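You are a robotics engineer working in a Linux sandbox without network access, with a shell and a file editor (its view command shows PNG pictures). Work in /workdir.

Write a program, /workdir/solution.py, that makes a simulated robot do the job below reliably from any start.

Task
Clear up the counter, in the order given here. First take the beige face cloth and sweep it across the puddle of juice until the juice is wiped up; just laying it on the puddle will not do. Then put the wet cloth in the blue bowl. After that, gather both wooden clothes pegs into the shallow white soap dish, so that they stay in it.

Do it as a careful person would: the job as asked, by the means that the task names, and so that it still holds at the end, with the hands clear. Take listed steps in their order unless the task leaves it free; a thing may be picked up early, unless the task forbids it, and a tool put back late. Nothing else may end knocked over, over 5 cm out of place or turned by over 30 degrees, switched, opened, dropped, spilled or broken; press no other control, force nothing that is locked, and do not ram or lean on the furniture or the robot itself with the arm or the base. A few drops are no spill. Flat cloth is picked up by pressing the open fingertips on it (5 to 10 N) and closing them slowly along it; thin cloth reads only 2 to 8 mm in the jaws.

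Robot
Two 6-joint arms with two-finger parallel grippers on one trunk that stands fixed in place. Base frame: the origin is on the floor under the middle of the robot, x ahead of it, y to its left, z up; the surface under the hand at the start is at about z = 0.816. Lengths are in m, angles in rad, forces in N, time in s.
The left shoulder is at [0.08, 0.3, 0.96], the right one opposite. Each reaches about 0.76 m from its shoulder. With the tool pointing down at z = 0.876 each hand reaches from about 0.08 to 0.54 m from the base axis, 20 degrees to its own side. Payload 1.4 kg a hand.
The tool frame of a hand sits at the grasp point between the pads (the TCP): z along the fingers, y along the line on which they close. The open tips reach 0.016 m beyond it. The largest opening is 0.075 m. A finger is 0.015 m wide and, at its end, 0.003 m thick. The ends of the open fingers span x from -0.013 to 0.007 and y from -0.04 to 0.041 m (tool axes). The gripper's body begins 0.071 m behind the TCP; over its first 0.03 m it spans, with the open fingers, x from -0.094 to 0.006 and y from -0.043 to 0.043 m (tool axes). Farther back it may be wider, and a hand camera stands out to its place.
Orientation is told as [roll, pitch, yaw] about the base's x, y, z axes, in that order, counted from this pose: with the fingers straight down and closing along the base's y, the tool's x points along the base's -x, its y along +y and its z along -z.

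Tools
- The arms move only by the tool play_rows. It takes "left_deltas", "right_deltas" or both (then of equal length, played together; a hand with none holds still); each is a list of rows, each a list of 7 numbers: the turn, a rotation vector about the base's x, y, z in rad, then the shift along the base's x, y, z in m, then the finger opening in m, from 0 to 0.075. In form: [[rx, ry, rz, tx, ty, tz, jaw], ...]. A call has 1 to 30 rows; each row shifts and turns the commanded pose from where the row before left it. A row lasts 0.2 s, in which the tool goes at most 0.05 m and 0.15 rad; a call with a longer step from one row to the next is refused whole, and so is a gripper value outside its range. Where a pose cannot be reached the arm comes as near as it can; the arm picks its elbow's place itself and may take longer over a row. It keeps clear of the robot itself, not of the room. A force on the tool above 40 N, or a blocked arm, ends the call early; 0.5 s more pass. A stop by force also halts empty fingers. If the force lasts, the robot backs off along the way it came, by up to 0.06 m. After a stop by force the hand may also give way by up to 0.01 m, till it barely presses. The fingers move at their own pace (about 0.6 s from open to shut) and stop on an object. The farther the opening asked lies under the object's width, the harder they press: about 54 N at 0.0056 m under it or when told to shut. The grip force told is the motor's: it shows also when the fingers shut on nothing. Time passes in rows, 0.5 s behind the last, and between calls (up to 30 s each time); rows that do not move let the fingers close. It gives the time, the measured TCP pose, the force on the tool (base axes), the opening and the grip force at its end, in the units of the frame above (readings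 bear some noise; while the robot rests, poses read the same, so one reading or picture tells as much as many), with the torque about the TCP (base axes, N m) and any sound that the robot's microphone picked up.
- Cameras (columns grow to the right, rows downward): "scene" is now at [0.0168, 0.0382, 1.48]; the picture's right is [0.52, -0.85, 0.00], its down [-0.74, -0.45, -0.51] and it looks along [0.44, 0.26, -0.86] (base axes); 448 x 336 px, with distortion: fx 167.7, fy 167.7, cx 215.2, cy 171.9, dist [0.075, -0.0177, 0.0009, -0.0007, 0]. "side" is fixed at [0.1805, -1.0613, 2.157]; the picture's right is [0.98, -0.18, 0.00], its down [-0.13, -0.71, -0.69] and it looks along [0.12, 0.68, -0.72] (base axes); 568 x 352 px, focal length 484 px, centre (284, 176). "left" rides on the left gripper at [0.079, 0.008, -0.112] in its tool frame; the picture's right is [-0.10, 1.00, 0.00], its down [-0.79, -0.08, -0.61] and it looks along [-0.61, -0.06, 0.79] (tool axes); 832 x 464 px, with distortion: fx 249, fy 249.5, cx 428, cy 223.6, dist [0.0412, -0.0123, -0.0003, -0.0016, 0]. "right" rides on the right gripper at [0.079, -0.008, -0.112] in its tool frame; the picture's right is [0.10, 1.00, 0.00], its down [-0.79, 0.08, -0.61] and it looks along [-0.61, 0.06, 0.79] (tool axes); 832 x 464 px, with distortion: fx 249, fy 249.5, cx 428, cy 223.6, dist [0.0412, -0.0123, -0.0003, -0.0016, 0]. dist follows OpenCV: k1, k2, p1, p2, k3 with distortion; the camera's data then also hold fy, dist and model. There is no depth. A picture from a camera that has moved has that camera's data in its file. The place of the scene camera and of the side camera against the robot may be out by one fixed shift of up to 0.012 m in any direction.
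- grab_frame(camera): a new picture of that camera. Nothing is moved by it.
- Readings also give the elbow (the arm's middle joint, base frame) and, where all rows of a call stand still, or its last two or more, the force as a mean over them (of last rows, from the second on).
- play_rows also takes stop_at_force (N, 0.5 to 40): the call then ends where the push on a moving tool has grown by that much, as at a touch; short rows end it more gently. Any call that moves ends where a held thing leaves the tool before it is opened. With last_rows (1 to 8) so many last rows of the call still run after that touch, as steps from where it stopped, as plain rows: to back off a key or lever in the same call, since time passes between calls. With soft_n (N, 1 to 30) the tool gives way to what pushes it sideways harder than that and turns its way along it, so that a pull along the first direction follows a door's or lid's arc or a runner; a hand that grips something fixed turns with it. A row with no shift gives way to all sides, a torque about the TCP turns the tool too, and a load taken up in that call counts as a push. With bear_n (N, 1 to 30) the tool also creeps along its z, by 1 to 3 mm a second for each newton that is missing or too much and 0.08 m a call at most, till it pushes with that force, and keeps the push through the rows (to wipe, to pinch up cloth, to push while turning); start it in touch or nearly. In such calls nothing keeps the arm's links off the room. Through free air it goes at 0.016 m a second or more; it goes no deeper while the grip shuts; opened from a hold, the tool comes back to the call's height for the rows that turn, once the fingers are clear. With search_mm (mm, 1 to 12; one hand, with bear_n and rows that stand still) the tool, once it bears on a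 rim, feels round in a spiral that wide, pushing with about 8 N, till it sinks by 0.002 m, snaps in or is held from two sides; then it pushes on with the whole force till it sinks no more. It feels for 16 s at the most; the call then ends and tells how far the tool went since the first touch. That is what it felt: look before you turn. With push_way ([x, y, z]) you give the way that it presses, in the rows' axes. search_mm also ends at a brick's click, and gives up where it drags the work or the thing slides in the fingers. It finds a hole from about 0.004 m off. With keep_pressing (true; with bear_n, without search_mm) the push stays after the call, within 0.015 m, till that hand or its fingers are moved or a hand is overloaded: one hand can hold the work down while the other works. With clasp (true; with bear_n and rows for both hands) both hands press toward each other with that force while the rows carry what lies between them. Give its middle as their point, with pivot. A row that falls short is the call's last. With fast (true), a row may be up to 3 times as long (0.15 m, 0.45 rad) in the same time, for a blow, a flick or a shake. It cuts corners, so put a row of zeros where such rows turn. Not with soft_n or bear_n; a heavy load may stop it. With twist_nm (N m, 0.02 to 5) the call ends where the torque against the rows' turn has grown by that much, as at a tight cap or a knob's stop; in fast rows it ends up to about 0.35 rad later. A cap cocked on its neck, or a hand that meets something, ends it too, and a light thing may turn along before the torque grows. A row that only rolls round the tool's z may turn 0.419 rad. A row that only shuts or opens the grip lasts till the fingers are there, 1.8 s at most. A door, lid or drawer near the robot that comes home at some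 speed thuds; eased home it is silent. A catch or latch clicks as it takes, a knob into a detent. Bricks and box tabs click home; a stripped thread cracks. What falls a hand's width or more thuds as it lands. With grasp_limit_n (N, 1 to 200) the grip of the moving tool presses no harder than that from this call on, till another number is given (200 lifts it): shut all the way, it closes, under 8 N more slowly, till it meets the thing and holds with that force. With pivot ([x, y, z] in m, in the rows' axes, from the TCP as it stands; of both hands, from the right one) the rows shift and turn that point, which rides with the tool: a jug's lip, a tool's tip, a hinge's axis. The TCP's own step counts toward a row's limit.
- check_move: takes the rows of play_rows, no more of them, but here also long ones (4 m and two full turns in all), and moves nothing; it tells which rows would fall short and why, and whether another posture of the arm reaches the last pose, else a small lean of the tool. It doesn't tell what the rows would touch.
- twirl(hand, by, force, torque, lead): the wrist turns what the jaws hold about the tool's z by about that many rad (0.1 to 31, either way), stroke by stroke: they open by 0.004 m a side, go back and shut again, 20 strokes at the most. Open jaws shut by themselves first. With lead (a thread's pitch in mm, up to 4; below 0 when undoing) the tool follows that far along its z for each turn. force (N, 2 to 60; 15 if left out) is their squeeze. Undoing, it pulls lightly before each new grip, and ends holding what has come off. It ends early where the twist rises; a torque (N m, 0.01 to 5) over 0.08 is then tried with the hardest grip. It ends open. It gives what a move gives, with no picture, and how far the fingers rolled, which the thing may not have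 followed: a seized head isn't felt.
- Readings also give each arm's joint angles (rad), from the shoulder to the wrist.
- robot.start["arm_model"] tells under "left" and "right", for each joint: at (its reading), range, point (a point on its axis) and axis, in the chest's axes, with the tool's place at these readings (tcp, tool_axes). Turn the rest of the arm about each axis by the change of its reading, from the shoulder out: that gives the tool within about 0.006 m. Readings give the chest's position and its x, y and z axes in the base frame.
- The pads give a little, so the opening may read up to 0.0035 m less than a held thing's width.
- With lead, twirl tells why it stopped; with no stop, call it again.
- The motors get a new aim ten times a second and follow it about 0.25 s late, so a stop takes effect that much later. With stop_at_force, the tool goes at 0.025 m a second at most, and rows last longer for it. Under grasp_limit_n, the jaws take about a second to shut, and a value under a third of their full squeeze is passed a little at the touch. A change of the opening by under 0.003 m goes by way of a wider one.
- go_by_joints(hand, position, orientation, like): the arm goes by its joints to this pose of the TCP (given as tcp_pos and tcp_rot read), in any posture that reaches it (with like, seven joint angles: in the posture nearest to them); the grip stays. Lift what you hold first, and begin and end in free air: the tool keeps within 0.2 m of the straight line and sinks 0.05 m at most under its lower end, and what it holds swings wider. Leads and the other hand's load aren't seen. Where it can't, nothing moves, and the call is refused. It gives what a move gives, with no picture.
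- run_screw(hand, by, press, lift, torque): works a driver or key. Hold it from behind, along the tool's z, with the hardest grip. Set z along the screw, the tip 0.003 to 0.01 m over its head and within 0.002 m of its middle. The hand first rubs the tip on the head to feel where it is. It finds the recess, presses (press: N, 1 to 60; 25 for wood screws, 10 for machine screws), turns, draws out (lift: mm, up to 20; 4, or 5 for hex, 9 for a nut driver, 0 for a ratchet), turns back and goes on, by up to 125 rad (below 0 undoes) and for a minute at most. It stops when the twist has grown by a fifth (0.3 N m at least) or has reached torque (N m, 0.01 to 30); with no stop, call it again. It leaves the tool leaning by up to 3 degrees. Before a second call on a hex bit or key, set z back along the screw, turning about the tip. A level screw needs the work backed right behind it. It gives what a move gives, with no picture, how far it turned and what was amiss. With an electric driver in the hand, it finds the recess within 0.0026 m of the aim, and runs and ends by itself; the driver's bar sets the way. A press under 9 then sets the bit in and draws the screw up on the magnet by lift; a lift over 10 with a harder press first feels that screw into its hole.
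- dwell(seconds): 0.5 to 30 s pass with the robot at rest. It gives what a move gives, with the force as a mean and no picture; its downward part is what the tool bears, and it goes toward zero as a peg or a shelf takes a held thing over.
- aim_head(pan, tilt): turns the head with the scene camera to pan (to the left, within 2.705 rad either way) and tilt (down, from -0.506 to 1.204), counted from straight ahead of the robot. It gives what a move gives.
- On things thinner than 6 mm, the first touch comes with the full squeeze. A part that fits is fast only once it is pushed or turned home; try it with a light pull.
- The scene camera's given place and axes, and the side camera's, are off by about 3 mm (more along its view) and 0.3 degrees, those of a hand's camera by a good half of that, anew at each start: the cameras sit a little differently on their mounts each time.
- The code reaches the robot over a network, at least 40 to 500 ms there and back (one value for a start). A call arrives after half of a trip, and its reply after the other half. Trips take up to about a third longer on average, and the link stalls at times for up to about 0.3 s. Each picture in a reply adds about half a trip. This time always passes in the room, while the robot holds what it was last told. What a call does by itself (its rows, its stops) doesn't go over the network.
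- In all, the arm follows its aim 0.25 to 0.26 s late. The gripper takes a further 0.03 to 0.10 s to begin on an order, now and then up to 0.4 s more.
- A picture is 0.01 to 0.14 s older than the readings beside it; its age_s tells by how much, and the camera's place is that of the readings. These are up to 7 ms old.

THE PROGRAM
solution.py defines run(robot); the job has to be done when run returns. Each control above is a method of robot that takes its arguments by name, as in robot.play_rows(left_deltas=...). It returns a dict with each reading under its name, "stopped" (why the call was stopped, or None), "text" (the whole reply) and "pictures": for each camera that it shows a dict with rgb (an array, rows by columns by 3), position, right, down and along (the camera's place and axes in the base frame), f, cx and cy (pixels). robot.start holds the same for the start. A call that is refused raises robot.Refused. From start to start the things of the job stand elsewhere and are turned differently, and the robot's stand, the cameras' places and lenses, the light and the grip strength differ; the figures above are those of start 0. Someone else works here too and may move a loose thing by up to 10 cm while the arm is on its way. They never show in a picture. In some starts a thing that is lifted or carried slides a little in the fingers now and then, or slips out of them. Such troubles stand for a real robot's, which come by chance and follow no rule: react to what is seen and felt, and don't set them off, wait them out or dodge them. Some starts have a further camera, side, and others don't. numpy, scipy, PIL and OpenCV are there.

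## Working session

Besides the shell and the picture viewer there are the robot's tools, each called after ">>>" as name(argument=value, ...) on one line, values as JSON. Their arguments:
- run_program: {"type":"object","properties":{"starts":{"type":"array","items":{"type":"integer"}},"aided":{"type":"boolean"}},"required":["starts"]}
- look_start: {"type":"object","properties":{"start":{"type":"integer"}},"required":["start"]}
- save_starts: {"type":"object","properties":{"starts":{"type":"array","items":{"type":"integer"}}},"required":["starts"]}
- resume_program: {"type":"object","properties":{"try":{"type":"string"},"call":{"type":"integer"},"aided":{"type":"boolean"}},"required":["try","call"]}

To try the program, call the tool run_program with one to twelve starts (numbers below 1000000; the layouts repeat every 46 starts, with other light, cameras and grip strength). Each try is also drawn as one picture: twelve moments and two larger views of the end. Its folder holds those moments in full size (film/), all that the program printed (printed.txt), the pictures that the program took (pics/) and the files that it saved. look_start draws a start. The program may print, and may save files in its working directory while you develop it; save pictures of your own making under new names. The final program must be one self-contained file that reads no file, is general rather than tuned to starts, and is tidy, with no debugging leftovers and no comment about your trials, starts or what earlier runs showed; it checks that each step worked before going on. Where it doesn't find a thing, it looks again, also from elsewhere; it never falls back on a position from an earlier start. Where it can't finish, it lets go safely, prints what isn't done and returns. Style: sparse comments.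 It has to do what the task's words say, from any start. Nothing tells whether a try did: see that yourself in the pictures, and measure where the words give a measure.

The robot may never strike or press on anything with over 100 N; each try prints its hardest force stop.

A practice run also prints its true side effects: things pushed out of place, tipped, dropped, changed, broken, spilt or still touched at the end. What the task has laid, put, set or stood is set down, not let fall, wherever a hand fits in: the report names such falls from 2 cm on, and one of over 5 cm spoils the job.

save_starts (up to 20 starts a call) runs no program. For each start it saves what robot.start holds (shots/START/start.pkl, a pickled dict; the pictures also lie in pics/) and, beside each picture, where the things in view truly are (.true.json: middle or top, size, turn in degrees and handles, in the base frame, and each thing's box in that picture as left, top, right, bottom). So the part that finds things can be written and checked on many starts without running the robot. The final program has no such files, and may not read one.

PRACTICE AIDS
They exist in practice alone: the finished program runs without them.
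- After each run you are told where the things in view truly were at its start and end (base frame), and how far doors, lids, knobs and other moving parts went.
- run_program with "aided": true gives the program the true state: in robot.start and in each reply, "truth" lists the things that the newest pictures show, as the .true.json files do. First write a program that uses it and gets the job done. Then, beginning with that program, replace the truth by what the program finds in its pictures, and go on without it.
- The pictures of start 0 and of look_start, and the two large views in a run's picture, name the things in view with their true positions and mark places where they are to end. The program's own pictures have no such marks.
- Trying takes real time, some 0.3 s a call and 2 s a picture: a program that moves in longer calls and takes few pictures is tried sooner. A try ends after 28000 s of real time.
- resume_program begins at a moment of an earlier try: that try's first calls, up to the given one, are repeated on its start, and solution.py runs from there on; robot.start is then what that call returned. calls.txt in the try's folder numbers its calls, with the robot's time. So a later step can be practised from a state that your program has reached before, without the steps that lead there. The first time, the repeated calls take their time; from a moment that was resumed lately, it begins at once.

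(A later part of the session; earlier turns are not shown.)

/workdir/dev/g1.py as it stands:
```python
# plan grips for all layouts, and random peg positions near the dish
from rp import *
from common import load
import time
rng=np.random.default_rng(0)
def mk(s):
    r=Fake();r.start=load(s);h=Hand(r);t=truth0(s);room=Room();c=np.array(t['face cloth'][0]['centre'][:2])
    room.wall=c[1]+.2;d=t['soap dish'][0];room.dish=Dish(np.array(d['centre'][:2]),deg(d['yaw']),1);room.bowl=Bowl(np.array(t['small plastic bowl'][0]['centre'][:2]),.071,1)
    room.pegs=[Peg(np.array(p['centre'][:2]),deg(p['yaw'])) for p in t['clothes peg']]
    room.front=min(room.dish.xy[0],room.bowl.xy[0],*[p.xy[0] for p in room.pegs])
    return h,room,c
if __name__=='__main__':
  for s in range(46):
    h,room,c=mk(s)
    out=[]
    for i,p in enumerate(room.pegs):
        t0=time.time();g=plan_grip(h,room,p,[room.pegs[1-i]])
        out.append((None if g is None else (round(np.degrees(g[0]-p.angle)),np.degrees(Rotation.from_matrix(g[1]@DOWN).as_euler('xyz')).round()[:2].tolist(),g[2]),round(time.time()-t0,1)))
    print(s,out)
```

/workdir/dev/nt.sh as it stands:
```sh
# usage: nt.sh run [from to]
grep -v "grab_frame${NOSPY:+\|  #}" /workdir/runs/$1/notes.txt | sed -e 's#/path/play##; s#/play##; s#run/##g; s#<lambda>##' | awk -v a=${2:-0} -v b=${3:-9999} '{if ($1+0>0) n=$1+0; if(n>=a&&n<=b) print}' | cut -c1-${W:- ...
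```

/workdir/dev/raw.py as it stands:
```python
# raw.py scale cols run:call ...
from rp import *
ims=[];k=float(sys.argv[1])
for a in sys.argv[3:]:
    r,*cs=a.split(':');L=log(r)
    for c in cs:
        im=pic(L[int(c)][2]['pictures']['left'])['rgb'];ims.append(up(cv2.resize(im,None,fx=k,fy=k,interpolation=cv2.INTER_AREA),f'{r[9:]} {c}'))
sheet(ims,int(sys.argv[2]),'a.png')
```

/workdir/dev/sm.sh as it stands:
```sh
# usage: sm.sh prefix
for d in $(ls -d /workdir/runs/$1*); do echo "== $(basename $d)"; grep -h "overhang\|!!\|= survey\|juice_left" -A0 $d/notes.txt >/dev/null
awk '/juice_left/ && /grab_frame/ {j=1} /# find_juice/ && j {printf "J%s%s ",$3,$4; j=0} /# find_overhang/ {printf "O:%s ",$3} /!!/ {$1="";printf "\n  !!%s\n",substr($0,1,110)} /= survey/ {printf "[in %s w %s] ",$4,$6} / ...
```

>>> run_program(starts=[1036,1037,1038,1039,1040,1041,1042,1043,1044,1045,1046,1047])

```text
start 1036: the program ran to its end; ended at 253 s after 83 calls; force stops 0; side effects: none; picture: runs/026_start1036/film.png
truly, at the start (base frame, m): face cloth middle [0.765, 0.328, 0.82]; small plastic bowl middle [0.56, 0.033, 0.852], turned 77.0 degrees; clothes peg middle [0.468, 0.274, 0.821], turned 102.0 degrees; soap dish middle [0.562, 0.418, 0.828], turned 94.0 degrees; clothes peg middle [0.397, 0.139, 0.821], turned -82.0 degrees; top towel drawer middle [0.593, 0.244, 0.657], slid to 0.0 (shut 0.0, open 0.4); nail brush middle [0.73, 0.13, 0.833], turned -5.0 degrees; sponge middle [0.73, 0.02, 0.832]; left cupboard door middle [0.409, -0.241, 0.443], turned to 0.0 degrees (shut 0.0, open 95.0)
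truly, at the end (base frame, m): face cloth middle [0.553, 0.026, 0.849]; small plastic bowl middle [0.56, 0.033, 0.852], turned 77.0 degrees; clothes peg middle [0.554, 0.411, 0.83], turned 97.0 degrees; soap dish middle [0.564, 0.418, 0.828], turned 94.0 degrees; clothes peg middle [0.582, 0.404, 0.83], turned 85.0 degrees; nail brush middle [0.73, 0.13, 0.833], turned -5.0 degrees; left cupboard door middle [0.409, -0.241, 0.443], turned to 0.0 degrees (shut 0.0, open 95.0)
truly, parts that move: top towel drawer slides from 0 (shut) to 400 (open) mm: 0 at the start, 0 to 0 on the way, 0 at the end; left cupboard door turns from 0 (shut) to 95 (open) degrees: 0 at the start, 0 to 0 on the way, 0 at the end; shower gel bottle flip lid turns from 0 (shut) to 150 (open) degrees: -0 at the start, -0 to -0 on the way, -0 at the end; conditioner bottle flip lid turns from 0 (shut) to 150 (open) degrees: -0 at the start, -0 to -0 on the way, -0 at the end; cream cleaner flip lid turns from 0 (shut) to 150 (open) degrees: -0 at the start, -0 to -0 on the way, -0 at the end; second towel drawer slides from 0 (shut) to 400 (open) mm: 0 at the start, 0 to 0 on the way, 0 at the end

start 1037: the program ran to its end; ended at 209 s after 75 calls; force stops 0; side effects: none; picture: runs/026_start1037/film.png
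truly, at the start (base frame, m): face cloth middle [0.715, 0.328, 0.82]; small plastic bowl middle [0.44, 0.02, 0.852], turned 89.0 degrees; clothes peg middle [0.434, 0.305, 0.821], turned 1.0 degrees; soap dish middle [0.495, 0.429, 0.828], turned -19.0 degrees; clothes peg middle [0.381, 0.201, 0.821], turned -38.0 degrees; top towel drawer middle [0.543, 0.244, 0.657], slid to 0.0 (shut 0.0, open 0.4); nail brush middle [0.68, 0.13, 0.833], turned -5.0 degrees; sponge middle [0.68, 0.02, 0.832]; left cupboard door middle [0.359, -0.241, 0.443], turned to 0.0 degrees (shut 0.0, open 95.0)
truly, at the end (base frame, m): face cloth middle [0.44, 0.028, 0.848]; small plastic bowl middle [0.44, 0.02, 0.852], turned 89.0 degrees; clothes peg middle [0.486, 0.456, 0.83], turned -3.0 degrees; soap dish middle [0.495, 0.43, 0.828], turned -19.0 degrees; clothes peg middle [0.492, 0.425, 0.83], turned -2.0 degrees; nail brush middle [0.68, 0.13, 0.833], turned -5.0 degrees; sponge middle [0.68, 0.02, 0.832]; left cupboard door middle [0.359, -0.241, 0.443], turned to 0.0 degrees (shut 0.0, open 95.0)
truly, parts that move: top towel drawer slides from 0 (shut) to 400 (open) mm: 0 at the start, 0 to 0 on the way, 0 at the end; left cupboard door turns from 0 (shut) to 95 (open) degrees: 0 at the start, 0 to 0 on the way, 0 at the end; shower gel bottle flip lid turns from 0 (shut) to 150 (open) degrees: -0 at the start, -0 to -0 on the way, -0 at the end; conditioner bottle flip lid turns from 0 (shut) to 150 (open) degrees: -0 at the start, -0 to -0 on the way, -0 at the end; cream cleaner flip lid turns from 0 (shut) to 150 (open) degrees: -0 at the start, -0 to -0 on the way, -0 at the end; second towel drawer slides from 0 (shut) to 400 (open) mm: 0 at the start, 0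 to 0 on the way, 0 at the end; spray bottle trigger turns from 0 (shut) to 20 (open) degrees: -0 at the start, -0 to -0 on the way, -0 at the end

start 1038: the program ran to its end; ended at 284 s after 95 calls; force stops 0; side effects: none; picture: runs/026_start1038/film.png
truly, at the start (base frame, m): face cloth middle [0.765, 0.328, 0.82]; small plastic bowl middle [0.515, -0.022, 0.852], turned 31.0 degrees; clothes peg middle [0.468, 0.297, 0.821], turned -75.0 degrees; soap dish middle [0.449, 0.439, 0.828], turned -174.0 degrees; clothes peg middle [0.47, 0.173, 0.821], turned 109.0 degrees; top towel drawer middle [0.593, 0.244, 0.657], slid to 0.0 (shut 0.0, open 0.4); nail brush middle [0.73, 0.13, 0.833], turned -5.0 degrees; sponge middle [0.73, 0.02, 0.832]; left cupboard door middle [0.409, -0.241, 0.443], turned to 0.0 degrees (shut 0.0, open 95.0)
truly, at the end (base frame, m): face cloth middle [0.518, -0.013, 0.849]; small plastic bowl middle [0.515, -0.022, 0.852], turned 31.0 degrees; clothes peg middle [0.446, 0.45, 0.832], turned 7.0 degrees; soap dish middle [0.449, 0.44, 0.828], turned -174.0 degrees; clothes peg middle [0.452, 0.415, 0.829], turned -171.0 degrees; nail brush middle [0.73, 0.13, 0.833], turned -5.0 degrees; left cupboard door middle [0.409, -0.241, 0.443], turned to 0.0 degrees (shut 0.0, open 95.0)
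truly, parts that move: top towel drawer slides from 0 (shut) to 400 (open) mm: 0 at the start, 0 to 0 on the way, 0 at the end; left cupboard door turns from 0 (shut) to 95 (open) degrees: 0 at the start, 0 to 0 on the way, 0 at the end; shower gel bottle flip lid turns from 0 (shut) to 150 (open) degrees: -0 at the start, -0 to -0 on the way, -0 at the end; conditioner bottle flip lid turns from 0 (shut) to 150 (open) degrees: -0 at the start, -0 to -0 on the way, -0 at the end; cream cleaner flip lid turns from 0 (shut) to 150 (open) degrees: -0 at the start, -0 to -0 on the way, -0 at the end; second towel drawer slides from 0 (shut) to 400 (open) mm: 0 at the start, 0 to 0 on the way, 0 at the end; spray bottle trigger turns from 0 (shut) to 20 (open) degrees: -0 at the start, -0 to -0 on the way, -0 at the end
[call 45] Setback: the peg is not seen where it was

start 1039: the program ran to its end; ended at 239 s after 85 calls; force stops 0; side effects: none; picture: runs/026_start1039/film.png
truly, at the start (base frame, m): face cloth middle [0.765, 0.328, 0.82]; small plastic bowl middle [0.508, 0.039, 0.852], turned 76.0 degrees; clothes peg middle [0.471, 0.26, 0.821], turned 102.0 degrees; soap dish middle [0.505, 0.395, 0.828], turned -86.0 degrees; clothes peg middle [0.405, 0.219, 0.821], turned 153.0 degrees; top towel drawer middle [0.593, 0.244, 0.657], slid to 0.0 (shut 0.0, open 0.4); nail brush middle [0.73, 0.13, 0.833], turned -5.0 degrees; sponge middle [0.73, 0.02, 0.832]; left cupboard door middle [0.409, -0.241, 0.443], turned to 0.0 degrees (shut 0.0, open 95.0)
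truly, at the end (base frame, m): face cloth middle [0.503, 0.054, 0.849]; small plastic bowl middle [0.508, 0.039, 0.852], turned 75.0 degrees; clothes peg middle [0.497, 0.406, 0.83], turned -103.0 degrees; soap dish middle [0.504, 0.395, 0.828], turned -87.0 degrees; clothes peg middle [0.522, 0.393, 0.83], turned -103.0 degrees; nail brush middle [0.73, 0.13, 0.833], turned -5.0 degrees; left cupboard door middle [0.409, -0.241, 0.443], turned to 0.0 degrees (shut 0.0, open 95.0)
truly, parts that move: top towel drawer slides from 0 (shut) to 400 (open) mm: 0 at the start, 0 to 0 on the way, 0 at the end; left cupboard door turns from 0 (shut) to 95 (open) degrees: 0 at the start, 0 to 0 on the way, 0 at the end; shower gel bottle flip lid turns from 0 (shut) to 150 (open) degrees: -0 at the start, -0 to -0 on the way, -0 at the end; conditioner bottle flip lid turns from 0 (shut) to 150 (open) degrees: -0 at the start, -0 to -0 on the way, -0 at the end; cream cleaner flip lid turns from 0 (shut) to 150 (open) degrees: -0 at the start, -0 to -0 on the way, -0 at the end; second towel drawer slides from 0 (shut) to 400 (open) mm: 0 at the start, 0 to 0 on the way, 0 at the end; spray bottle trigger turns from 0 (shut) to 20 (open) degrees: -0 at the start, -0 to -0 on the way, -0 at the end

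start 1040: the program ran to its end; ended at 228 s after 81 calls; force stops 0; side effects: none; picture: runs/026_start1040/film.png
truly, at the start (base frame, m): face cloth middle [0.765, 0.378, 0.82]; small plastic bowl middle [0.541, 0.011, 0.852], turned -104.0 degrees; clothes peg middle [0.428, 0.429, 0.821], turned -121.0 degrees; soap dish middle [0.531, 0.468, 0.828], turned -178.0 degrees; clothes peg middle [0.453, 0.187, 0.821], turned -94.0 degrees; top towel drawer middle [0.593, 0.294, 0.657], slid to 0.0 (shut 0.0, open 0.4); nail brush middle [0.73, 0.18, 0.833], turned -5.0 degrees; sponge middle [0.73, 0.07, 0.832]
truly, at the end (base frame, m): face cloth middle [0.545, 0.019, 0.851]; small plastic bowl middle [0.541, 0.011, 0.852], turned -104.0 degrees; clothes peg middle [0.537, 0.495, 0.829], turned 176.0 degrees; soap dish middle [0.531, 0.47, 0.828], turned -177.0 degrees; clothes peg middle [0.526, 0.463, 0.83], turned -10.0 degrees; nail brush middle [0.73, 0.18, 0.833], turned -5.0 degrees; sponge middle [0.73, 0.07, 0.832]
truly, parts that move: top towel drawer slides from 0 (shut) to 400 (open) mm: 0 at the start, 0 to 0 on the way, 0 at the end; shower gel bottle flip lid turns from 0 (shut) to 150 (open) degrees: -0 at the start, -0 to -0 on the way, -0 at the end; conditioner bottle flip lid turns from 0 (shut) to 150 (open) degrees: -0 at the start, -0 to -0 on the way, -0 at the end; cream cleaner flip lid turns from 0 (shut) to 150 (open) degrees: -0 at the start, -0 to -0 on the way, -0 at the end; second towel drawer slides from 0 (shut) to 400 (open) mm: 0 at the start, 0 to 0 on the way, 0 at the end; spray bottle trigger turns from 0 (shut) to 20 (open) degrees: -0 at the start, -0 to -0 on the way, -0 at the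 end

start 1041: the program ran to its end; ended at 223 s after 83 calls; force stops 0; side effects: none; picture: runs/026_start1041/film.png
truly, at the start (base frame, m): face cloth middle [0.765, 0.328, 0.82]; small plastic bowl middle [0.529, -0.053, 0.852], turned -150.0 degrees; clothes peg middle [0.397, 0.27, 0.821], turned 87.0 degrees; soap dish middle [0.44, 0.408, 0.828], turned -39.0 degrees; clothes peg middle [0.446, 0.176, 0.821], turned -94.0 degrees; top towel drawer middle [0.593, 0.244, 0.657], slid to 0.0 (shut 0.0, open 0.4); nail brush middle [0.73, 0.13, 0.833], turned -5.0 degrees; sponge middle [0.73, 0.02, 0.832]; left cupboard door middle [0.409, -0.241, 0.443], turned to 0.0 degrees (shut 0.0, open 95.0)
truly, at the end (base frame, m): face cloth middle [0.528, -0.058, 0.848]; small plastic bowl middle [0.529, -0.053, 0.852], turned -150.0 degrees; clothes peg middle [0.451, 0.419, 0.83], turned 153.0 degrees; soap dish middle [0.439, 0.409, 0.828], turned -39.0 degrees; clothes peg middle [0.437, 0.399, 0.83], turned -26.0 degrees; nail brush middle [0.73, 0.13, 0.833], turned -5.0 degrees; left cupboard door middle [0.409, -0.241, 0.443], turned to 0.0 degrees (shut 0.0, open 95.0)
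truly, parts that move: top towel drawer slides from 0 (shut) to 400 (open) mm: 0 at the start, 0 to 0 on the way, 0 at the end; left cupboard door turns from 0 (shut) to 95 (open) degrees: 0 at the start, 0 to 0 on the way, 0 at the end; shower gel bottle flip lid turns from 0 (shut) to 150 (open) degrees: -0 at the start, -0 to -0 on the way, -0 at the end; conditioner bottle flip lid turns from 0 (shut) to 150 (open) degrees: -0 at the start, -0 to -0 on the way, -0 at the end; cream cleaner flip lid turns from 0 (shut) to 150 (open) degrees: -0 at the start, -0 to -0 on the way, -0 at the end; second towel drawer slides from 0 (shut) to 400 (open) mm: 0 at the start, 0 to 0 on the way, 0 at the end

start 1042: the program ran to its end; ended at 256 s after 100 calls; force stops 0; side effects: none; picture: runs/026_start1042/film.png
truly, at the start (base frame, m): face cloth middle [0.765, 0.378, 0.82]; small plastic bowl middle [0.484, 0.054, 0.852], turned 92.0 degrees; clothes peg middle [0.454, 0.314, 0.821], turned -171.0 degrees; soap dish middle [0.449, 0.436, 0.828], turned 87.0 degrees; clothes peg middle [0.482, 0.199, 0.821], turned 100.0 degrees; top towel drawer middle [0.593, 0.294, 0.657], slid to 0.0 (shut 0.0, open 0.4); nail brush middle [0.73, 0.18, 0.833], turned -5.0 degrees; sponge middle [0.73, 0.07, 0.832]
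truly, at the end (base frame, m): face cloth middle [0.485, 0.063, 0.85]; small plastic bowl middle [0.484, 0.054, 0.852], turned 92.0 degrees; clothes peg middle [0.467, 0.427, 0.83], turned -108.0 degrees; soap dish middle [0.45, 0.436, 0.828], turned 86.0 degrees; clothes peg middle [0.441, 0.449, 0.83], turned -107.0 degrees; nail brush middle [0.73, 0.18, 0.833], turned -5.0 degrees; sponge middle [0.73, 0.07, 0.832]
truly, parts that move: top towel drawer slides from 0 (shut) to 400 (open) mm: 0 at the start, 0 to 0 on the way, 0 at the end; shower gel bottle flip lid turns from 0 (shut) to 150 (open) degrees: -0 at the start, -0 to -0 on the way, -0 at the end; conditioner bottle flip lid turns from 0 (shut) to 150 (open) degrees: -0 at the start, -0 to -0 on the way, -0 at the end; cream cleaner flip lid turns from 0 (shut) to 150 (open) degrees: -0 at the start, -0 to -0 on the way, -0 at the end; second towel drawer slides from 0 (shut) to 400 (open) mm: 0 at the start, 0 to 0 on the way, 0 at the end
[call 54] Setback: the fingers did not shut on the peg alone

start 1043: the program ran to its end; ended at 218 s after 80 calls; force stops 0; side effects: none; picture: runs/026_start1043/film.png
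truly, at the start (base frame, m): face cloth middle [0.765, 0.378, 0.82]; small plastic bowl middle [0.509, 0.035, 0.852], turned -3.0 degrees; clothes peg middle [0.387, 0.355, 0.821], turned 95.0 degrees; soap dish middle [0.573, 0.427, 0.828], turned 106.0 degrees; clothes peg middle [0.498, 0.157, 0.821], turned 162.0 degrees; top towel drawer middle [0.593, 0.294, 0.657], slid to 0.0 (shut 0.0, open 0.4); nail brush middle [0.73, 0.18, 0.833], turned -5.0 degrees; sponge middle [0.73, 0.07, 0.832]
truly, at the end (base frame, m): face cloth middle [0.497, 0.033, 0.85]; small plastic bowl middle [0.509, 0.035, 0.852], turned -3.0 degrees; clothes peg middle [0.562, 0.425, 0.83], turned 92.0 degrees; soap dish middle [0.573, 0.427, 0.828], turned 106.0 degrees; clothes peg middle [0.592, 0.43, 0.83], turned -88.0 degrees; nail brush middle [0.73, 0.18, 0.833], turned -5.0 degrees; sponge middle [0.73, 0.07, 0.832]
truly, parts that move: top towel drawer slides from 0 (shut) to 400 (open) mm: 0 at the start, 0 to 0 on the way, 0 at the end; shower gel bottle flip lid turns from 0 (shut) to 150 (open) degrees: -0 at the start, -0 to -0 on the way, -0 at the end; cream cleaner flip lid turns from 0 (shut) to 150 (open) degrees: -0 at the start, -0 to -0 on the way, -0 at the end; conditioner bottle flip lid turns from 0 (shut) to 150 (open) degrees: -0 at the start, -0 to -0 on the way, -0 at the end; second towel drawer slides from 0 (shut) to 400 (open) mm: 0 at the start, 0 to 0 on the way, 0 at the end; spray bottle trigger turns from 0 (shut) to 20 (open) degrees: -0 at the start, -0 to -0 on the way, -0 at the end

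start 1044: the program ran to its end; ended at 218 s after 85 calls; force stops 0; side effects: none; picture: runs/026_start1044/film.png
truly, at the start (base frame, m): face cloth middle [0.765, 0.278, 0.82]; small plastic bowl middle [0.532, -0.075, 0.852], turned 35.0 degrees; clothes peg middle [0.46, 0.244, 0.821], turned 27.0 degrees; soap dish middle [0.449, 0.373, 0.828], turned -143.0 degrees; clothes peg middle [0.453, 0.145, 0.821], turned -100.0 degrees; top towel drawer middle [0.593, 0.194, 0.657], slid to 0.0 (shut 0.0, open 0.4); nail brush middle [0.73, 0.08, 0.833], turned -5.0 degrees; sponge middle [0.73, -0.03, 0.832]; left cupboard door middle [0.409, -0.291, 0.443], turned to 0.0 degrees (shut 0.0, open 95.0)
truly, at the end (base frame, m): face cloth middle [0.538, -0.071, 0.851]; small plastic bowl middle [0.532, -0.075, 0.852], turned 35.0 degrees; clothes peg middle [0.449, 0.372, 0.83], turned 24.0 degrees; soap dish middle [0.448, 0.375, 0.828], turned -144.0 degrees; clothes peg middle [0.444, 0.395, 0.83], turned 23.0 degrees; sponge middle [0.73, -0.03, 0.832]; nail brush middle [0.73, 0.08, 0.833], turned -5.0 degrees; left cupboard door middle [0.409, -0.291, 0.443], turned to 0.0 degrees (shut 0.0, open 95.0)
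truly, parts that move: top towel drawer slides from 0 (shut) to 400 (open) mm: 0 at the start, 0 to 0 on the way, 0 at the end; left cupboard door turns from 0 (shut) to 95 (open) degrees: 0 at the start, 0 to 0 on the way, 0 at the end; shower gel bottle flip lid turns from 0 (shut) to 150 (open) degrees: -0 at the start, -0 to -0 on the way, -0 at the end; conditioner bottle flip lid turns from 0 (shut) to 150 (open) degrees: -0 at the start, -0 to -0 on the way, -0 at the end; cream cleaner flip lid turns from 0 (shut) to 150 (open) degrees: -0 at the start, -0 to -0 on the way, -0 at the end; second towel drawer slides from 0 (shut) to 400 (open) mm: 0 at the start, 0 to 0 on the way, 0 at the end

start 1045: the program ran to its end; ended at 232 s after 80 calls; force stops 0; side effects: none; picture: runs/026_start1045/film.png
truly, at the start (base frame, m): face cloth middle [0.715, 0.328, 0.82]; small plastic bowl middle [0.52, 0.05, 0.852], turned -90.0 degrees; clothes peg middle [0.364, 0.348, 0.821], turned -61.0 degrees; soap dish middle [0.509, 0.39, 0.828], turned 2.0 degrees; clothes peg middle [0.4, 0.065, 0.821], turned 70.0 degrees; top towel drawer middle [0.543, 0.244, 0.657], slid to 0.0 (shut 0.0, open 0.4); nail brush middle [0.68, 0.13, 0.833], turned -5.0 degrees; sponge middle [0.68, 0.02, 0.832]; left cupboard door middle [0.359, -0.241, 0.443], turned to 0.0 degrees (shut 0.0, open 95.0)
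truly, at the end (base frame, m): face cloth middle [0.521, 0.049, 0.851]; small plastic bowl middle [0.52, 0.05, 0.852], turned -90.0 degrees; clothes peg middle [0.502, 0.403, 0.83], turned 17.0 degrees; soap dish middle [0.509, 0.39, 0.828], turned 2.0 degrees; clothes peg middle [0.521, 0.377, 0.83], turned 17.0 degrees; nail brush middle [0.68, 0.13, 0.833], turned -5.0 degrees; sponge middle [0.68, 0.02, 0.832]; left cupboard door middle [0.359, -0.241, 0.443], turned to 0.0 degrees (shut 0.0, open 95.0)
truly, parts that move: top towel drawer slides from 0 (shut) to 400 (open) mm: 0 at the start, 0 to 0 on the way, 0 at the end; left cupboard door turns from 0 (shut) to 95 (open) degrees: 0 at the start, 0 to 0 on the way, 0 at the end; shower gel bottle flip lid turns from 0 (shut) to 150 (open) degrees: -0 at the start, -0 to -0 on the way, -0 at the end; conditioner bottle flip lid turns from 0 (shut) to 150 (open) degrees: -0 at the start, -0 to -0 on the way, -0 at the end; second towel drawer slides from 0 (shut) to 400 (open) mm: 0 at the start, 0 to 0 on the way, 0 at the end; cream cleaner flip lid turns from 0 (shut) to 150 (open) degrees: -0 at the start, -0 to -0 on the way, -0 at the end; spray bottle trigger turns from 0 (shut) to 20 (open) degrees: -0 at the start, -0 to -0 on the way, -0 at the end
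[call 39] Setback: the peg is not seen where it was

start 1046: the program ran to its end; ended at 584 s after 211 calls; force stops 0; side effects: none; picture: runs/026_start1046/film.png
truly, at the start (base frame, m): face cloth middle [0.765, 0.328, 0.82]; small plastic bowl middle [0.487, -0.036, 0.852], turned 52.0 degrees; clothes peg middle [0.527, 0.322, 0.821], turned -10.0 degrees; soap dish middle [0.553, 0.413, 0.828], turned -94.0 degrees; clothes peg middle [0.423, 0.283, 0.821], turned 11.0 degrees; top towel drawer middle [0.593, 0.244, 0.657], slid to 0.0 (shut 0.0, open 0.4); nail brush middle [0.73, 0.13, 0.833], turned -5.0 degrees; sponge middle [0.73, 0.02, 0.832]; left cupboard door middle [0.409, -0.241, 0.443], turned to 0.0 degrees (shut 0.0, open 95.0)
truly, at the end (base frame, m): face cloth middle [0.479, -0.046, 0.85]; small plastic bowl middle [0.487, -0.036, 0.852], turned 52.0 degrees; clothes peg middle [0.514, 0.355, 0.821], turned -10.0 degrees; soap dish middle [0.553, 0.414, 0.828], turned -95.0 degrees; clothes peg middle [0.423, 0.283, 0.821], turned 11.0 degrees; nail brush middle [0.73, 0.13, 0.833], turned -5.0 degrees; left cupboard door middle [0.409, -0.241, 0.443], turned to 0.0 degrees (shut 0.0, open 95.0)
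truly, parts that move: top towel drawer slides from 0 (shut) to 400 (open) mm: 0 at the start, 0 to 0 on the way, 0 at the end; left cupboard door turns from 0 (shut) to 95 (open) degrees: 0 at the start, 0 to 0 on the way, 0 at the end; shower gel bottle flip lid turns from 0 (shut) to 150 (open) degrees: -0 at the start, -0 to -0 on the way, -0 at the end; second towel drawer slides from 0 (shut) to 400 (open) mm: 0 at the start, 0 to 0 on the way, 0 at the end; conditioner bottle flip lid turns from 0 (shut) to 150 (open) degrees: -0 at the start, -0 to -0 on the way, -0 at the end; cream cleaner flip lid turns from 0 (shut) to 150 (open) degrees: -0 at the start, -0 to -0 on the way, -0 at the end; spray bottle trigger turns from 0 (shut) to 20 (open) degrees: -0 at the start, -0 to -0 on the way, -0 at the end
[call 211] Not done: the pegs are not both in the dish

start 1047: the program ran to its end; ended at 204 s after 75 calls; force stops 0; side effects: none; picture: runs/026_start1047/film.png
truly, at the start (base frame, m): face cloth middle [0.765, 0.328, 0.82]; small plastic bowl middle [0.483, 0.013, 0.852], turned -108.0 degrees; clothes peg middle [0.462, 0.195, 0.821], turned 69.0 degrees; soap dish middle [0.548, 0.46, 0.828], turned 43.0 degrees; clothes peg middle [0.419, 0.287, 0.821], turned -107.0 degrees; top towel drawer middle [0.593, 0.244, 0.657], slid to 0.0 (shut 0.0, open 0.4); nail brush middle [0.73, 0.13, 0.833], turned -5.0 degrees; sponge middle [0.73, 0.02, 0.832]; left cupboard door middle [0.409, -0.241, 0.443], turned to 0.0 degrees (shut 0.0, open 95.0)
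truly, at the end (base frame, m): face cloth middle [0.475, 0.012, 0.849]; small plastic bowl middle [0.483, 0.013, 0.852], turned -108.0 degrees; clothes peg middle [0.554, 0.454, 0.83], turned -149.0 degrees; soap dish middle [0.548, 0.462, 0.828], turned 43.0 degrees; clothes peg middle [0.532, 0.48, 0.83], turned -146.0 degrees; nail brush middle [0.73, 0.13, 0.833], turned -5.0 degrees; left cupboard door middle [0.409, -0.241, 0.443], turned to 0.0 degrees (shut 0.0, open 95.0)
truly, parts that move: top towel drawer slides from 0 (shut) to 400 (open) mm: 0 at the start, 0 to 0 on the way, 0 at the end; left cupboard door turns from 0 (shut) to 95 (open) degrees: 0 at the start, 0 to 0 on the way, 0 at the end; shower gel bottle flip lid turns from 0 (shut) to 150 (open) degrees: -0 at the start, -0 to -0 on the way, -0 at the end; second towel drawer slides from 0 (shut) to 400 (open) mm: 0 at the start, 0 to 0 on the way, 0 at the end; conditioner bottle flip lid turns from 0 (shut) to 150 (open) degrees: -0 at the start, -0 to -0 on the way, -0 at the end; cream cleaner flip lid turns from 0 (shut) to 150 (open) degrees: -0 at the start, -0 to -0 on the way, -0 at the end
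```

```bash
cd /workdir; grep -n "= survey\|!!\|shove_peg\|pick_peg" runs/026_start1046/notes.txt | sed -e 's#/play##; s#run/##g' | cut -c1-260 | head -50
```

```text
22:   = survey in_bowl 0 wiped False dish [0.552, 0.412, 1.466, 0.816] bowl [0.488, -0.034, 0.064, 0.697] loose [[0.528, 0.323, 2.97, 0.0], [0.425, 0.286, -2.958, 0.0]] laid []
77:   = survey in_bowl 1.0 wiped True dish [0.55, 0.414, 1.536, 0.781] bowl [0.48, -0.024, 0.071, 0.5] loose [[0.519, 0.35, -3.066, 0.0], [0.424, 0.287, -2.947, 0.0]] laid []
78:46 138.7 shove_peg/travel/follow [0.5743, 0.3324, 0.908] [  9.  -2. -86.] F [2.8, 0.5, 0.5] jaw 0.004 0.0 
84:52 146.7 move_peg/shove_peg/shift [0.5776, 0.3349, 0.8281] [  7.  -3. -87.] F [8.2, -2.5, 1.9] jaw 0.0039 0.1 
85:53 149.5 move_peg/shove_peg/shift [0.5299, 0.338, 0.8269] [  9.  -3. -87.] F [7.7, -1.7, 0.7] jaw 0.0037 0.2 
86:54 150.5 move_peg/shove_peg/shift [0.526, 0.334, 0.8273] [  6.  -2. -86.] F [-5.4, 0.1, 1.1] jaw 0.0041 0.0 
87:55 152.3 move_peg/shove_peg/shift [0.5206, 0.3309, 0.8628] [  3.  -1. -86.] F [-2.4, 0.0, -2.8] jaw 0.0041 0.0 
101:   = survey in_bowl 1.0 wiped True dish [0.55, 0.414, 1.536, 0.774] bowl [0.48, -0.024, 0.071, 0.516] loose [[0.519, 0.35, -3.118, 0.0], [0.425, 0.286, -2.948, 0.0]] laid []
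102:61 182.1 shove_peg/travel/follow [0.5734, 0.3274, 0.9099] [ 10.  -1. -89.] F [-8.4, 0.6, -1.3] jaw 0.0037 0.0 
106:65 188.1 move_peg/shove_peg/shift [0.576, 0.3322, 0.8275] [  8.  -3. -90.] F [6.4, -2.7, 2.8] jaw 0.0038 0.1 
107:66 191.1 move_peg/shove_peg/shift [0.5325, 0.3387, 0.8263] [ 10.  -2. -90.] F [5.8, -1.1, 1.1] jaw 0.0034 0.2 
108:67 192.1 move_peg/shove_peg/shift [0.5276, 0.3347, 0.8268] [  7.  -1. -89.] F [-8.2, 1.7, 1.3] jaw 0.0037 0.1 
109:68 193.9 move_peg/shove_peg/shift [0.5177, 0.3327, 0.8599] [  4.  -1. -89.] F [-1.2, 0.0, -2.1] jaw 0.0039 0.0 
123:   = survey in_bowl 1.0 wiped True dish [0.55, 0.414, 1.536, 0.782] bowl [0.48, -0.024, 0.071, 0.519] loose [[0.519, 0.35, -3.136, 0.0], [0.425, 0.286, -2.946, 0.0]] laid []
124:74 222.6 shove_peg/travel/follow [0.5722, 0.3281, 0.909] [  9.  -1. -90.] F [-10.4, -0.5, -0.9] jaw 0.0038 0.0 
128:78 228.6 move_peg/shove_peg/shift [0.5766, 0.3298, 0.8275] [  8.  -3. -91.] F [8.4, -3.8, 3.8] jaw 0.0039 0.1 
129:79 231.4 move_peg/shove_peg/shift [0.5336, 0.3374, 0.8264] [ 10.  -2. -92.] F [6.6, -1.3, 0.5] jaw 0.0039 0.1 
130:80 232.4 move_peg/shove_peg/shift [0.5293, 0.3336, 0.8265] [  7.  -1. -90.] F [-5.6, 0.7, 0.6] jaw 0.004 0.1 
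131:81 234.3 move_peg/shove_peg/shift [0.5166, 0.3307, 0.8589] [  4.  -1. -90.] F [-5.5, 1.6, -2.1] jaw 0.0039 0.0 
145:   = survey in_bowl 1.0 wiped True dish [0.55, 0.414, 1.536, 0.775] bowl [0.48, -0.024, 0.071, 0.51] loose [[0.519, 0.35, -3.135, 0.0], [0.425, 0.285, -2.948, 0.0]] laid []
146:87 263.2 shove_peg/travel/follow [0.5716, 0.3259, 0.9114] [ 10.  -1. -90.] F [3.1, 0.4, 3.0] jaw 0.0039 0.0 
150:91 269.2 move_peg/shove_peg/shift [0.5752, 0.3298, 0.8274] [  7.  -3. -91.] F [6.6, -3.3, 3.4] jaw 0.004 0.0 
151:92 272.0 move_peg/shove_peg/shift [0.5356, 0.3367, 0.8262] [ 11.  -2. -92.] F [7.4, -1.8, 1.1] jaw 0.0037 0.1 
152:93 273.1 move_peg/shove_peg/shift [0.5306, 0.3337, 0.8265] [  8.  -1. -90.] F [-6.6, 1.6, 1.7] jaw 0.0042 0.1 
153:94 274.9 move_peg/shove_peg/shift [0.5164, 0.3315, 0.857] [  3.  -1. -90.] F [-0.8, 0.1, -3.2] jaw 0.004 0.0 
167:   = survey in_bowl 1.0 wiped True dish [0.55, 0.414, 1.536, 0.777] bowl [0.48, -0.026, 0.071, 0.498] loose [[0.52, 0.35, -3.138, 0.0], [0.425, 0.285, -2.952, 0.0]] laid []
168:100 302.9 shove_peg/travel/follow [0.5695, 0.3268, 0.9125] [ 12.  -2. -90.] F [-3.7, -0.2, 0.9] jaw 0.004 0.1 
172:104 308.8 move_peg/shove_peg/shift [0.5735, 0.33, 0.8259] [ 14.  -3. -92.] F [6.1, -3.4, 2.1] jaw 0.0036 0.0 
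173:105 311.8 move_peg/shove_peg/shift [0.5251, 0.3387, 0.8254] [ 15.  -3. -92.] F [6.9, -1.3, 0.9] jaw 0.0037 0.1 
174:106 312.8 move_peg/shove_peg/shift [0.5204, 0.3348, 0.8253] [ 13.  -1. -90.] F [-5.6, 2.9, 0.5] jaw 0.0041 0.1 
175:107 314.6 move_peg/shove_peg/shift [0.5141, 0.3307, 0.8589] [ 10.  -2. -90.] F [0.4, -0.8, -3.4] jaw 0.0041 0.1 
189:   = survey in_bowl 1.0 wiped True dish [0.55, 0.414, 1.536, 0.768] bowl [0.48, -0.024, 0.071, 0.498] loose [[0.519, 0.351, 3.131, 0.0], [0.425, 0.285, -2.947, 0.0]] laid []
190:113 341.5 shove_peg/travel/follow [0.5684, 0.3261, 0.9128] [ 12.  -2. -91.] F [3.2, -0.5, 2.9] jaw 0.0041 0.1 
194:117 347.5 move_peg/shove_peg/shift [0.5722, 0.3305, 0.8262] [ 14.  -3. -93.] F [8.0, -2.0, 2.9] jaw 0.004 0.1 
195:118 350.3 move_peg/shove_peg/shift [0.5243, 0.3399, 0.8254] [ 16.  -2. -93.] F [10.0, -1.2, -0.4] jaw 0.0039 0.1 
196:119 351.3 move_peg/shove_peg/shift [0.52, 0.336, 0.8253] [ 13.  -1. -91.] F [-6.6, 2.1, 1.2] jaw 0.0039 0.0 
197:120 353.1 move_peg/shove_peg/shift [0.5128, 0.3322, 0.8595] [ 10.  -1. -91.] F [0.4, 0.0, -1.1] jaw 0.0039 0.0 
211:   = survey in_bowl 1.0 wiped True dish [0.55, 0.414, 1.536, 0.771] bowl [0.48, -0.026, 0.071, 0.498] loose [[0.518, 0.352, 3.091, 0.0], [0.425, 0.286, -2.95, 0.0]] laid []
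212:126 378.2 shove_peg/travel/follow [0.5663, 0.3248, 0.9052] [  6.  -1. -93.] F [-9.3, 0.0, -2.0] jaw 0.0039 0.1 
219:133 386.4 move_peg/shove_peg/shift [0.5773, 0.3291, 0.8273] [  7.  -2. -94.] F [8.1, -2.1, 2.3] jaw 0.0038 0.1 
220:134 389.4 move_peg/shove_peg/shift [0.53, 0.3396, 0.8266] [  9.  -2. -94.] F [7.2, -1.1, 0.5] jaw 0.0037 0.0 
221:135 390.5 move_peg/shove_peg/shift [0.5242, 0.3349, 0.8267] [  6.  -1. -93.] F [-7.0, 0.7, 0.1] jaw 0.0039 0.1 
222:136 392.3 move_peg/shove_peg/shift [0.5177, 0.3322, 0.8617] [  3.  -1. -93.] F [-0.8, 0.7, -2.6] jaw 0.0039 0.1 
236:   = survey in_bowl 1.0 wiped True dish [0.55, 0.414, 1.536, 0.754] bowl [0.48, -0.024, 0.071, 0.497] loose [[0.518, 0.353, 3.083, 0.0], [0.425, 0.285, -2.949, 0.0]] laid []
237:142 417.3 shove_peg/travel/follow [0.5663, 0.3251, 0.9058] [  6.  -1. -94.] F [-1.6, -1.3, -0.5] jaw 0.004 0.0 
244:149 425.3 move_peg/shove_peg/shift [0.5752, 0.3297, 0.8278] [  7.  -3. -95.] F [10.7, -3.0, 2.0] jaw 0.0038 0.0 
245:150 428.3 move_peg/shove_peg/shift [0.5287, 0.3407, 0.8264] [  9.  -2. -95.] F [8.2, -1.5, 1.0] jaw 0.0036 0.1 
246:151 429.4 move_peg/shove_peg/shift [0.5228, 0.3356, 0.8269] [  6.  -1. -94.] F [-5.8, 1.2, 0.8] jaw 0.0036 0.1 
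247:152 431.2 move_peg/shove_peg/shift [0.5163, 0.3347, 0.8614] [  3.  -1. -94.] F [-0.3, 0.5, -1.1] jaw 0.0036 0.0 
261:   = survey in_bowl 1.0 wiped True dish [0.548, 0.414, 1.466, 0.758] bowl [0.48, -0.026, 0.071, 0.492] loose [[0.516, 0.353, 3.04, 0.0], [0.425, 0.285, -2.948, 0.0]] laid []
```

View /workdir/runs/026_start1046/film.png

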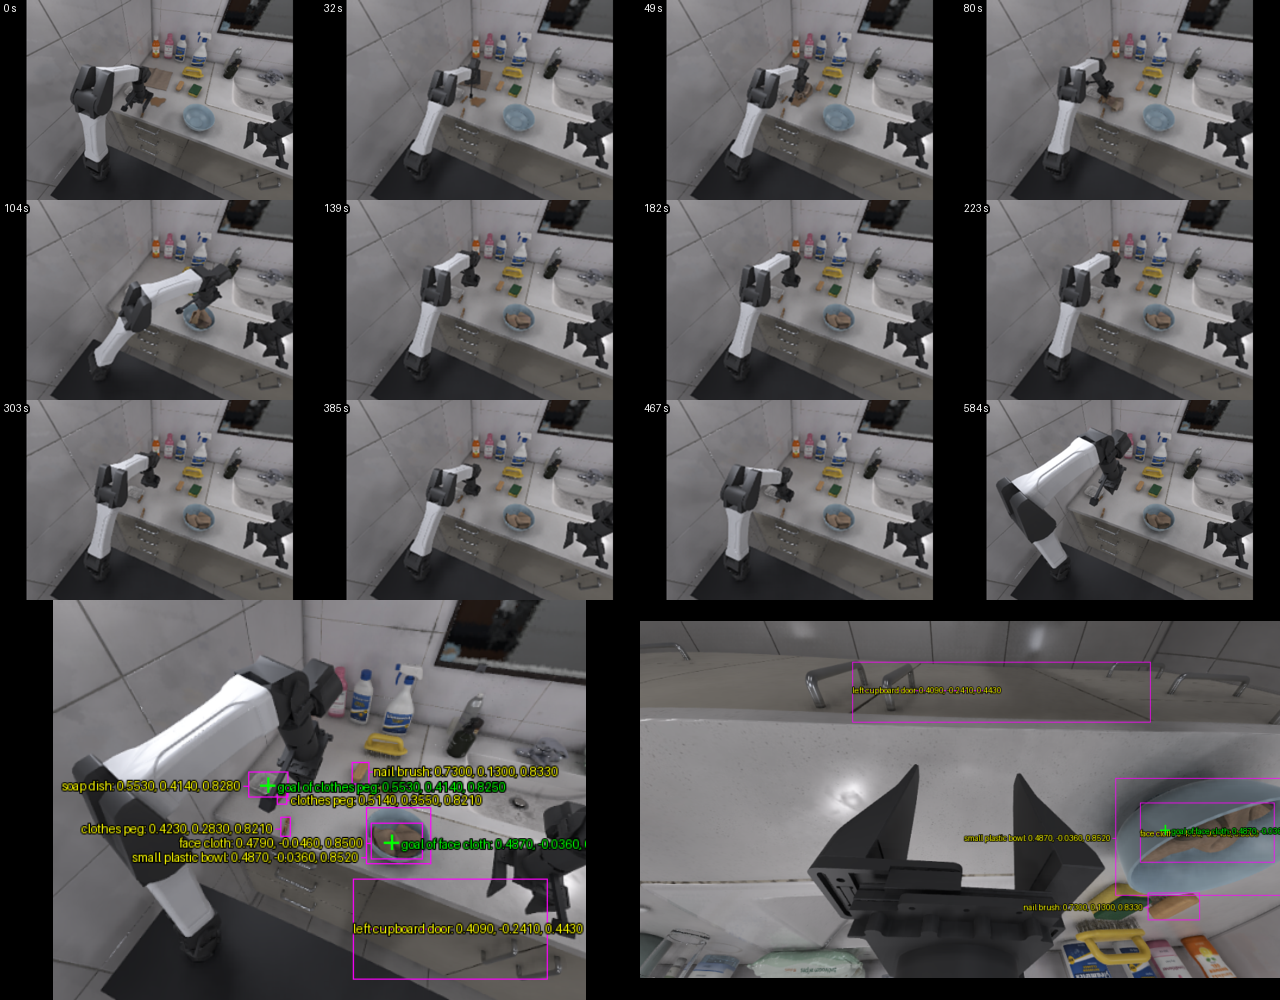

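```bash
cd /workdir && ls dev; cat dev/mkstage.py; cat dev/g3.py; W=150 sh dev/nt.sh 026_start1046 16 32 | grep -v "find_bowl\|find_dish"; sed -n 44,48p runs/026_start1046/calls.txt | cut -c1-150
```

```text
a.png
b.png
b2.py
b3.py
bv.py
bw.py
campose.py
col.py
common.py
d2.py
deep.py
e1.py
e2.py
e3.py
e4.py
e5.py
e6.py
e7.py
e8.py
g1.py
g2.py
g3.py
hv.py
j2.py
j3.py
j4.py
jl.py
kin.py
lag.py
left.png
lib0.py
m2.py
manh.py
mkslip.py
mkstage.py
nt.sh
p1.py
p2.py
pm.py
raw.py
rp.py
s2.py
sh.py
side.png
slip.py
sm.sh
st.py
stage.py
summ.py
t1.py
t10.py
t11.py
t12.py
t13.py
t14.py
t15.py
t2.py
t3.py
t4.py
t40.py
t41.py
t5.py
t6.py
t7.py
t8.py
t9.py
tr.py
wrap.py
import sys
sys.path.insert(0,'/workdir/dev')
from common import truth
sc={}
for a in sys.argv[1:]:
    s,fn,n,f=a.split(':');sc[tuple(truth(int(s)%46)['small plastic bowl'][0]['centre'][:2])]=(fn,int(n),float(f))
open('/workdir/solution.py','a').write(open('/workdir/dev/stage.py').read()%repr(sc))
from g1 import *
for s in range(0,46,4):
    h,room,c=mk(s);o=room.pegs[0];out=[]
    for sep,st in ((.014,0),(.02,.01),(.014,.03),(.026,0)):
        p=Peg(o.xy+sep*heading(o.angle+np.pi/2)+st*heading(o.angle),o.angle);r=[]
        for a,b in((p,o),(o,p)):
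            g=plan_grip(h,room,a,[b])
            if g: r.append(f'g{g.slide},{g.opening}')
            else:
                try: (e,x,y),rot=plan_shove(h,room,a,[b]);r.append(f's{norm(y-x)-.025:.2f}')
                except Setback: r.append('NONE')
        out.append(r)
    print(s,out,flush=True)
16 37.0 pinch_on_counter/pinch/set_jaw [0.6848, 0.3255, 0.8269] [ -1. -41.  22.] F [-6.4, 0.3, 2.3] jaw 0.0034 49.7 
17 38.4 pinch_on_counter/pinch/shift [0.674, 0.3256, 0.8308] [  0. -38.  21.] F [-2.1, 0.2, -1.9] jaw 0.0034 50.0 
18 42.8 carry/move/follow [0.6721, 0.3244, 1.0503] [-10. -55.  28.] F [-6.7, 0.6, -4.0] jaw 0.0034 49.3 
19 45.2 carry/move/follow [0.609, 0.2423, 1.0581] [ -4. -44.   3.] F [10.3, -0.6, 2.8] jaw 0.0035 49.5 
20 49.4 carry/move/follow [0.6042, 0.2394, 0.8476] [ -2. -26.   1.] F [12.0, -0.4, 1.5] jaw 0.0035 49.1 
21 56.8 carry/move/follow [0.5118, 0.2498, 0.8424] [ -2. -26.   1.] F [5.5, 0.4, -0.1] jaw 0.0035 49.4 
22 59.2 carry/move/follow [0.4775, 0.2339, 0.8429] [ -2. -26.   1.] F [5.2, -2.7, 0.5] jaw 0.0035 49.4 
23 63.7 carry/move/follow [0.5249, 0.2377, 1.0583] [ -2. -29.   1.] F [8.0, -1.8, 3.9] jaw 0.0035 49.3 
24 66.9 carry/move/follow [0.453, 0.4067, 1.0628] [ -0. -22.   0.] F [9.9, 2.4, 5.6] jaw 0.0035 49.2 
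   # find_pegs []
   # find_juice (8, 0.97)
26 72.0 carry/move/follow [0.5319, 0.2645, 1.0664] [  23.  -30. -100.] F [-10.9, -0.6, -6.3] jaw 0.0033 48.7 
27 76.2 carry/move/follow [0.5413, 0.269, 0.8576] [ -1. -30. -89.] F [-12.0, -1.4, 0.4] jaw 0.0035 47.8 
28 80.3 carry/move/follow [0.5374, 0.3152, 0.8503] [ -2. -32. -89.] F [-5.9, -2.9, 1.8] jaw 0.0035 48.4 
29 85.5 carry/move/follow [0.5329, 0.2692, 1.0541] [  23.  -29. -101.] F [-7.0, -0.2, -6.3] jaw 0.0035 48.3 
30 89.3 carry/move/follow [0.4537, 0.4055, 1.0618] [  0. -22.  -2.] F [5.8, 1.8, 3.7] jaw 0.0037 48.2 
   # find_pegs []
   # find_juice (0, 1.0)
32 91.6 carry/move/follow [0.4521, 0.4067, 1.1089] [  3. -29.  -3.] F [2.0, 0.7, 0.1] jaw 0.0037 48.3 
44 123.5 s play_rows
45 123.6 s grab_frame
46 138.7 s play_rows
47 140.9 s play_rows
48 141.8 s play_rows
```

```bash
cd /workdir && sh dev/sm.sh 026; cd dev; python3 raw.py 1 2 026_start1046:5:43:45:211
```

```text
== 026_start1036
[in 0 w False] P0.0045/14.6 J(135,0.98) J(0,0.98) O:None [in 1.0 w True] [in 1.0 w True] [in 1.0 w True] 
== 026_start1037
[in 0 w False] P0.0068/25.8 J(0,1.0) O:None [in 1.0 w True] [in 1.0 w True] [in 1.0 w True] 
== 026_start1038
[in 0 w False] P0.0052/7.7 J(180,1.0) J(0,0.99) O:None [in 1.0 w True] 
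  !! Setback: the peg is not seen where it was
[in 1.0 w True] [in 1.0 w True] [in 1.0 w True] 
== 026_start1039
[in 0 w False] P0.0065/12.4 J(32,1.0) J(0,0.99) O:None [in 1.0 w True] [in 1.0 w True] [in 1.0 w True] 
== 026_start1040
[in 0 w False] P0.0038/36.0 J(36,1.0) J(0,1.0) O:None [in 1.0 w True] [in 1.0 w True] [in 1.0 w True] 
== 026_start1041
[in 0 w False] P0.0039/44.8 J(30,0.99) J(0,0.99) O:None [in 1.0 w True] [in 1.0 w True] [in 1.0 w True] 
== 026_start1042
[in 0 w False] P0.0042/52.3 J(324,1.0) J(0,1.0) O:None [in 1.0 w True] 
  !! Setback: the fingers did not shut on the peg alone
[in 1.0 w True] [in 1.0 w True] [in 1.0 w True] 
== 026_start1043
[in 0 w False] P0.0038/50.6 J(33,1.0) J(0,1.0) O:None [in 1.0 w True] [in 1.0 w True] [in 1.0 w True] 
== 026_start1044
[in 0 w False] P0.0051/53.0 J(12,1.0) J(0,1.0) O:None [in 1.0 w True] [in 1.0 w True] [in 1.0 w True] 
== 026_start1045
[in 0 w False] P0.0039/58.1 J(5,1.0) O:None [in 1.0 w True] 
  !! Setback: the peg is not seen where it was
[in 1.0 w True] [in 1.0 w True] [in 1.0 w True] 
== 026_start1046
[in 0 w False] P0.0034/49.7 J(8,0.97) J(0,1.0) O:None [in 1.0 w True] [in 1.0 w True] [in 1.0 w True] [in 1.0 w True] [in 1.0 w True] [in 1.0 w True] [in 1.0 w True] [in 1.0 w True] [in 1.0 w True] [in 1.0 w True] [in 1.0 w True] [in 1.0 w True] [in 1.0 w True] 
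  !! Not done: the pegs are not both in the dish

== 026_start1047
[in 0 w False] P0.0039/58.2 J(0,1.0) O:None [in 1.0 w True] [in 1.0 w True] [in 1.0 w True] 
```

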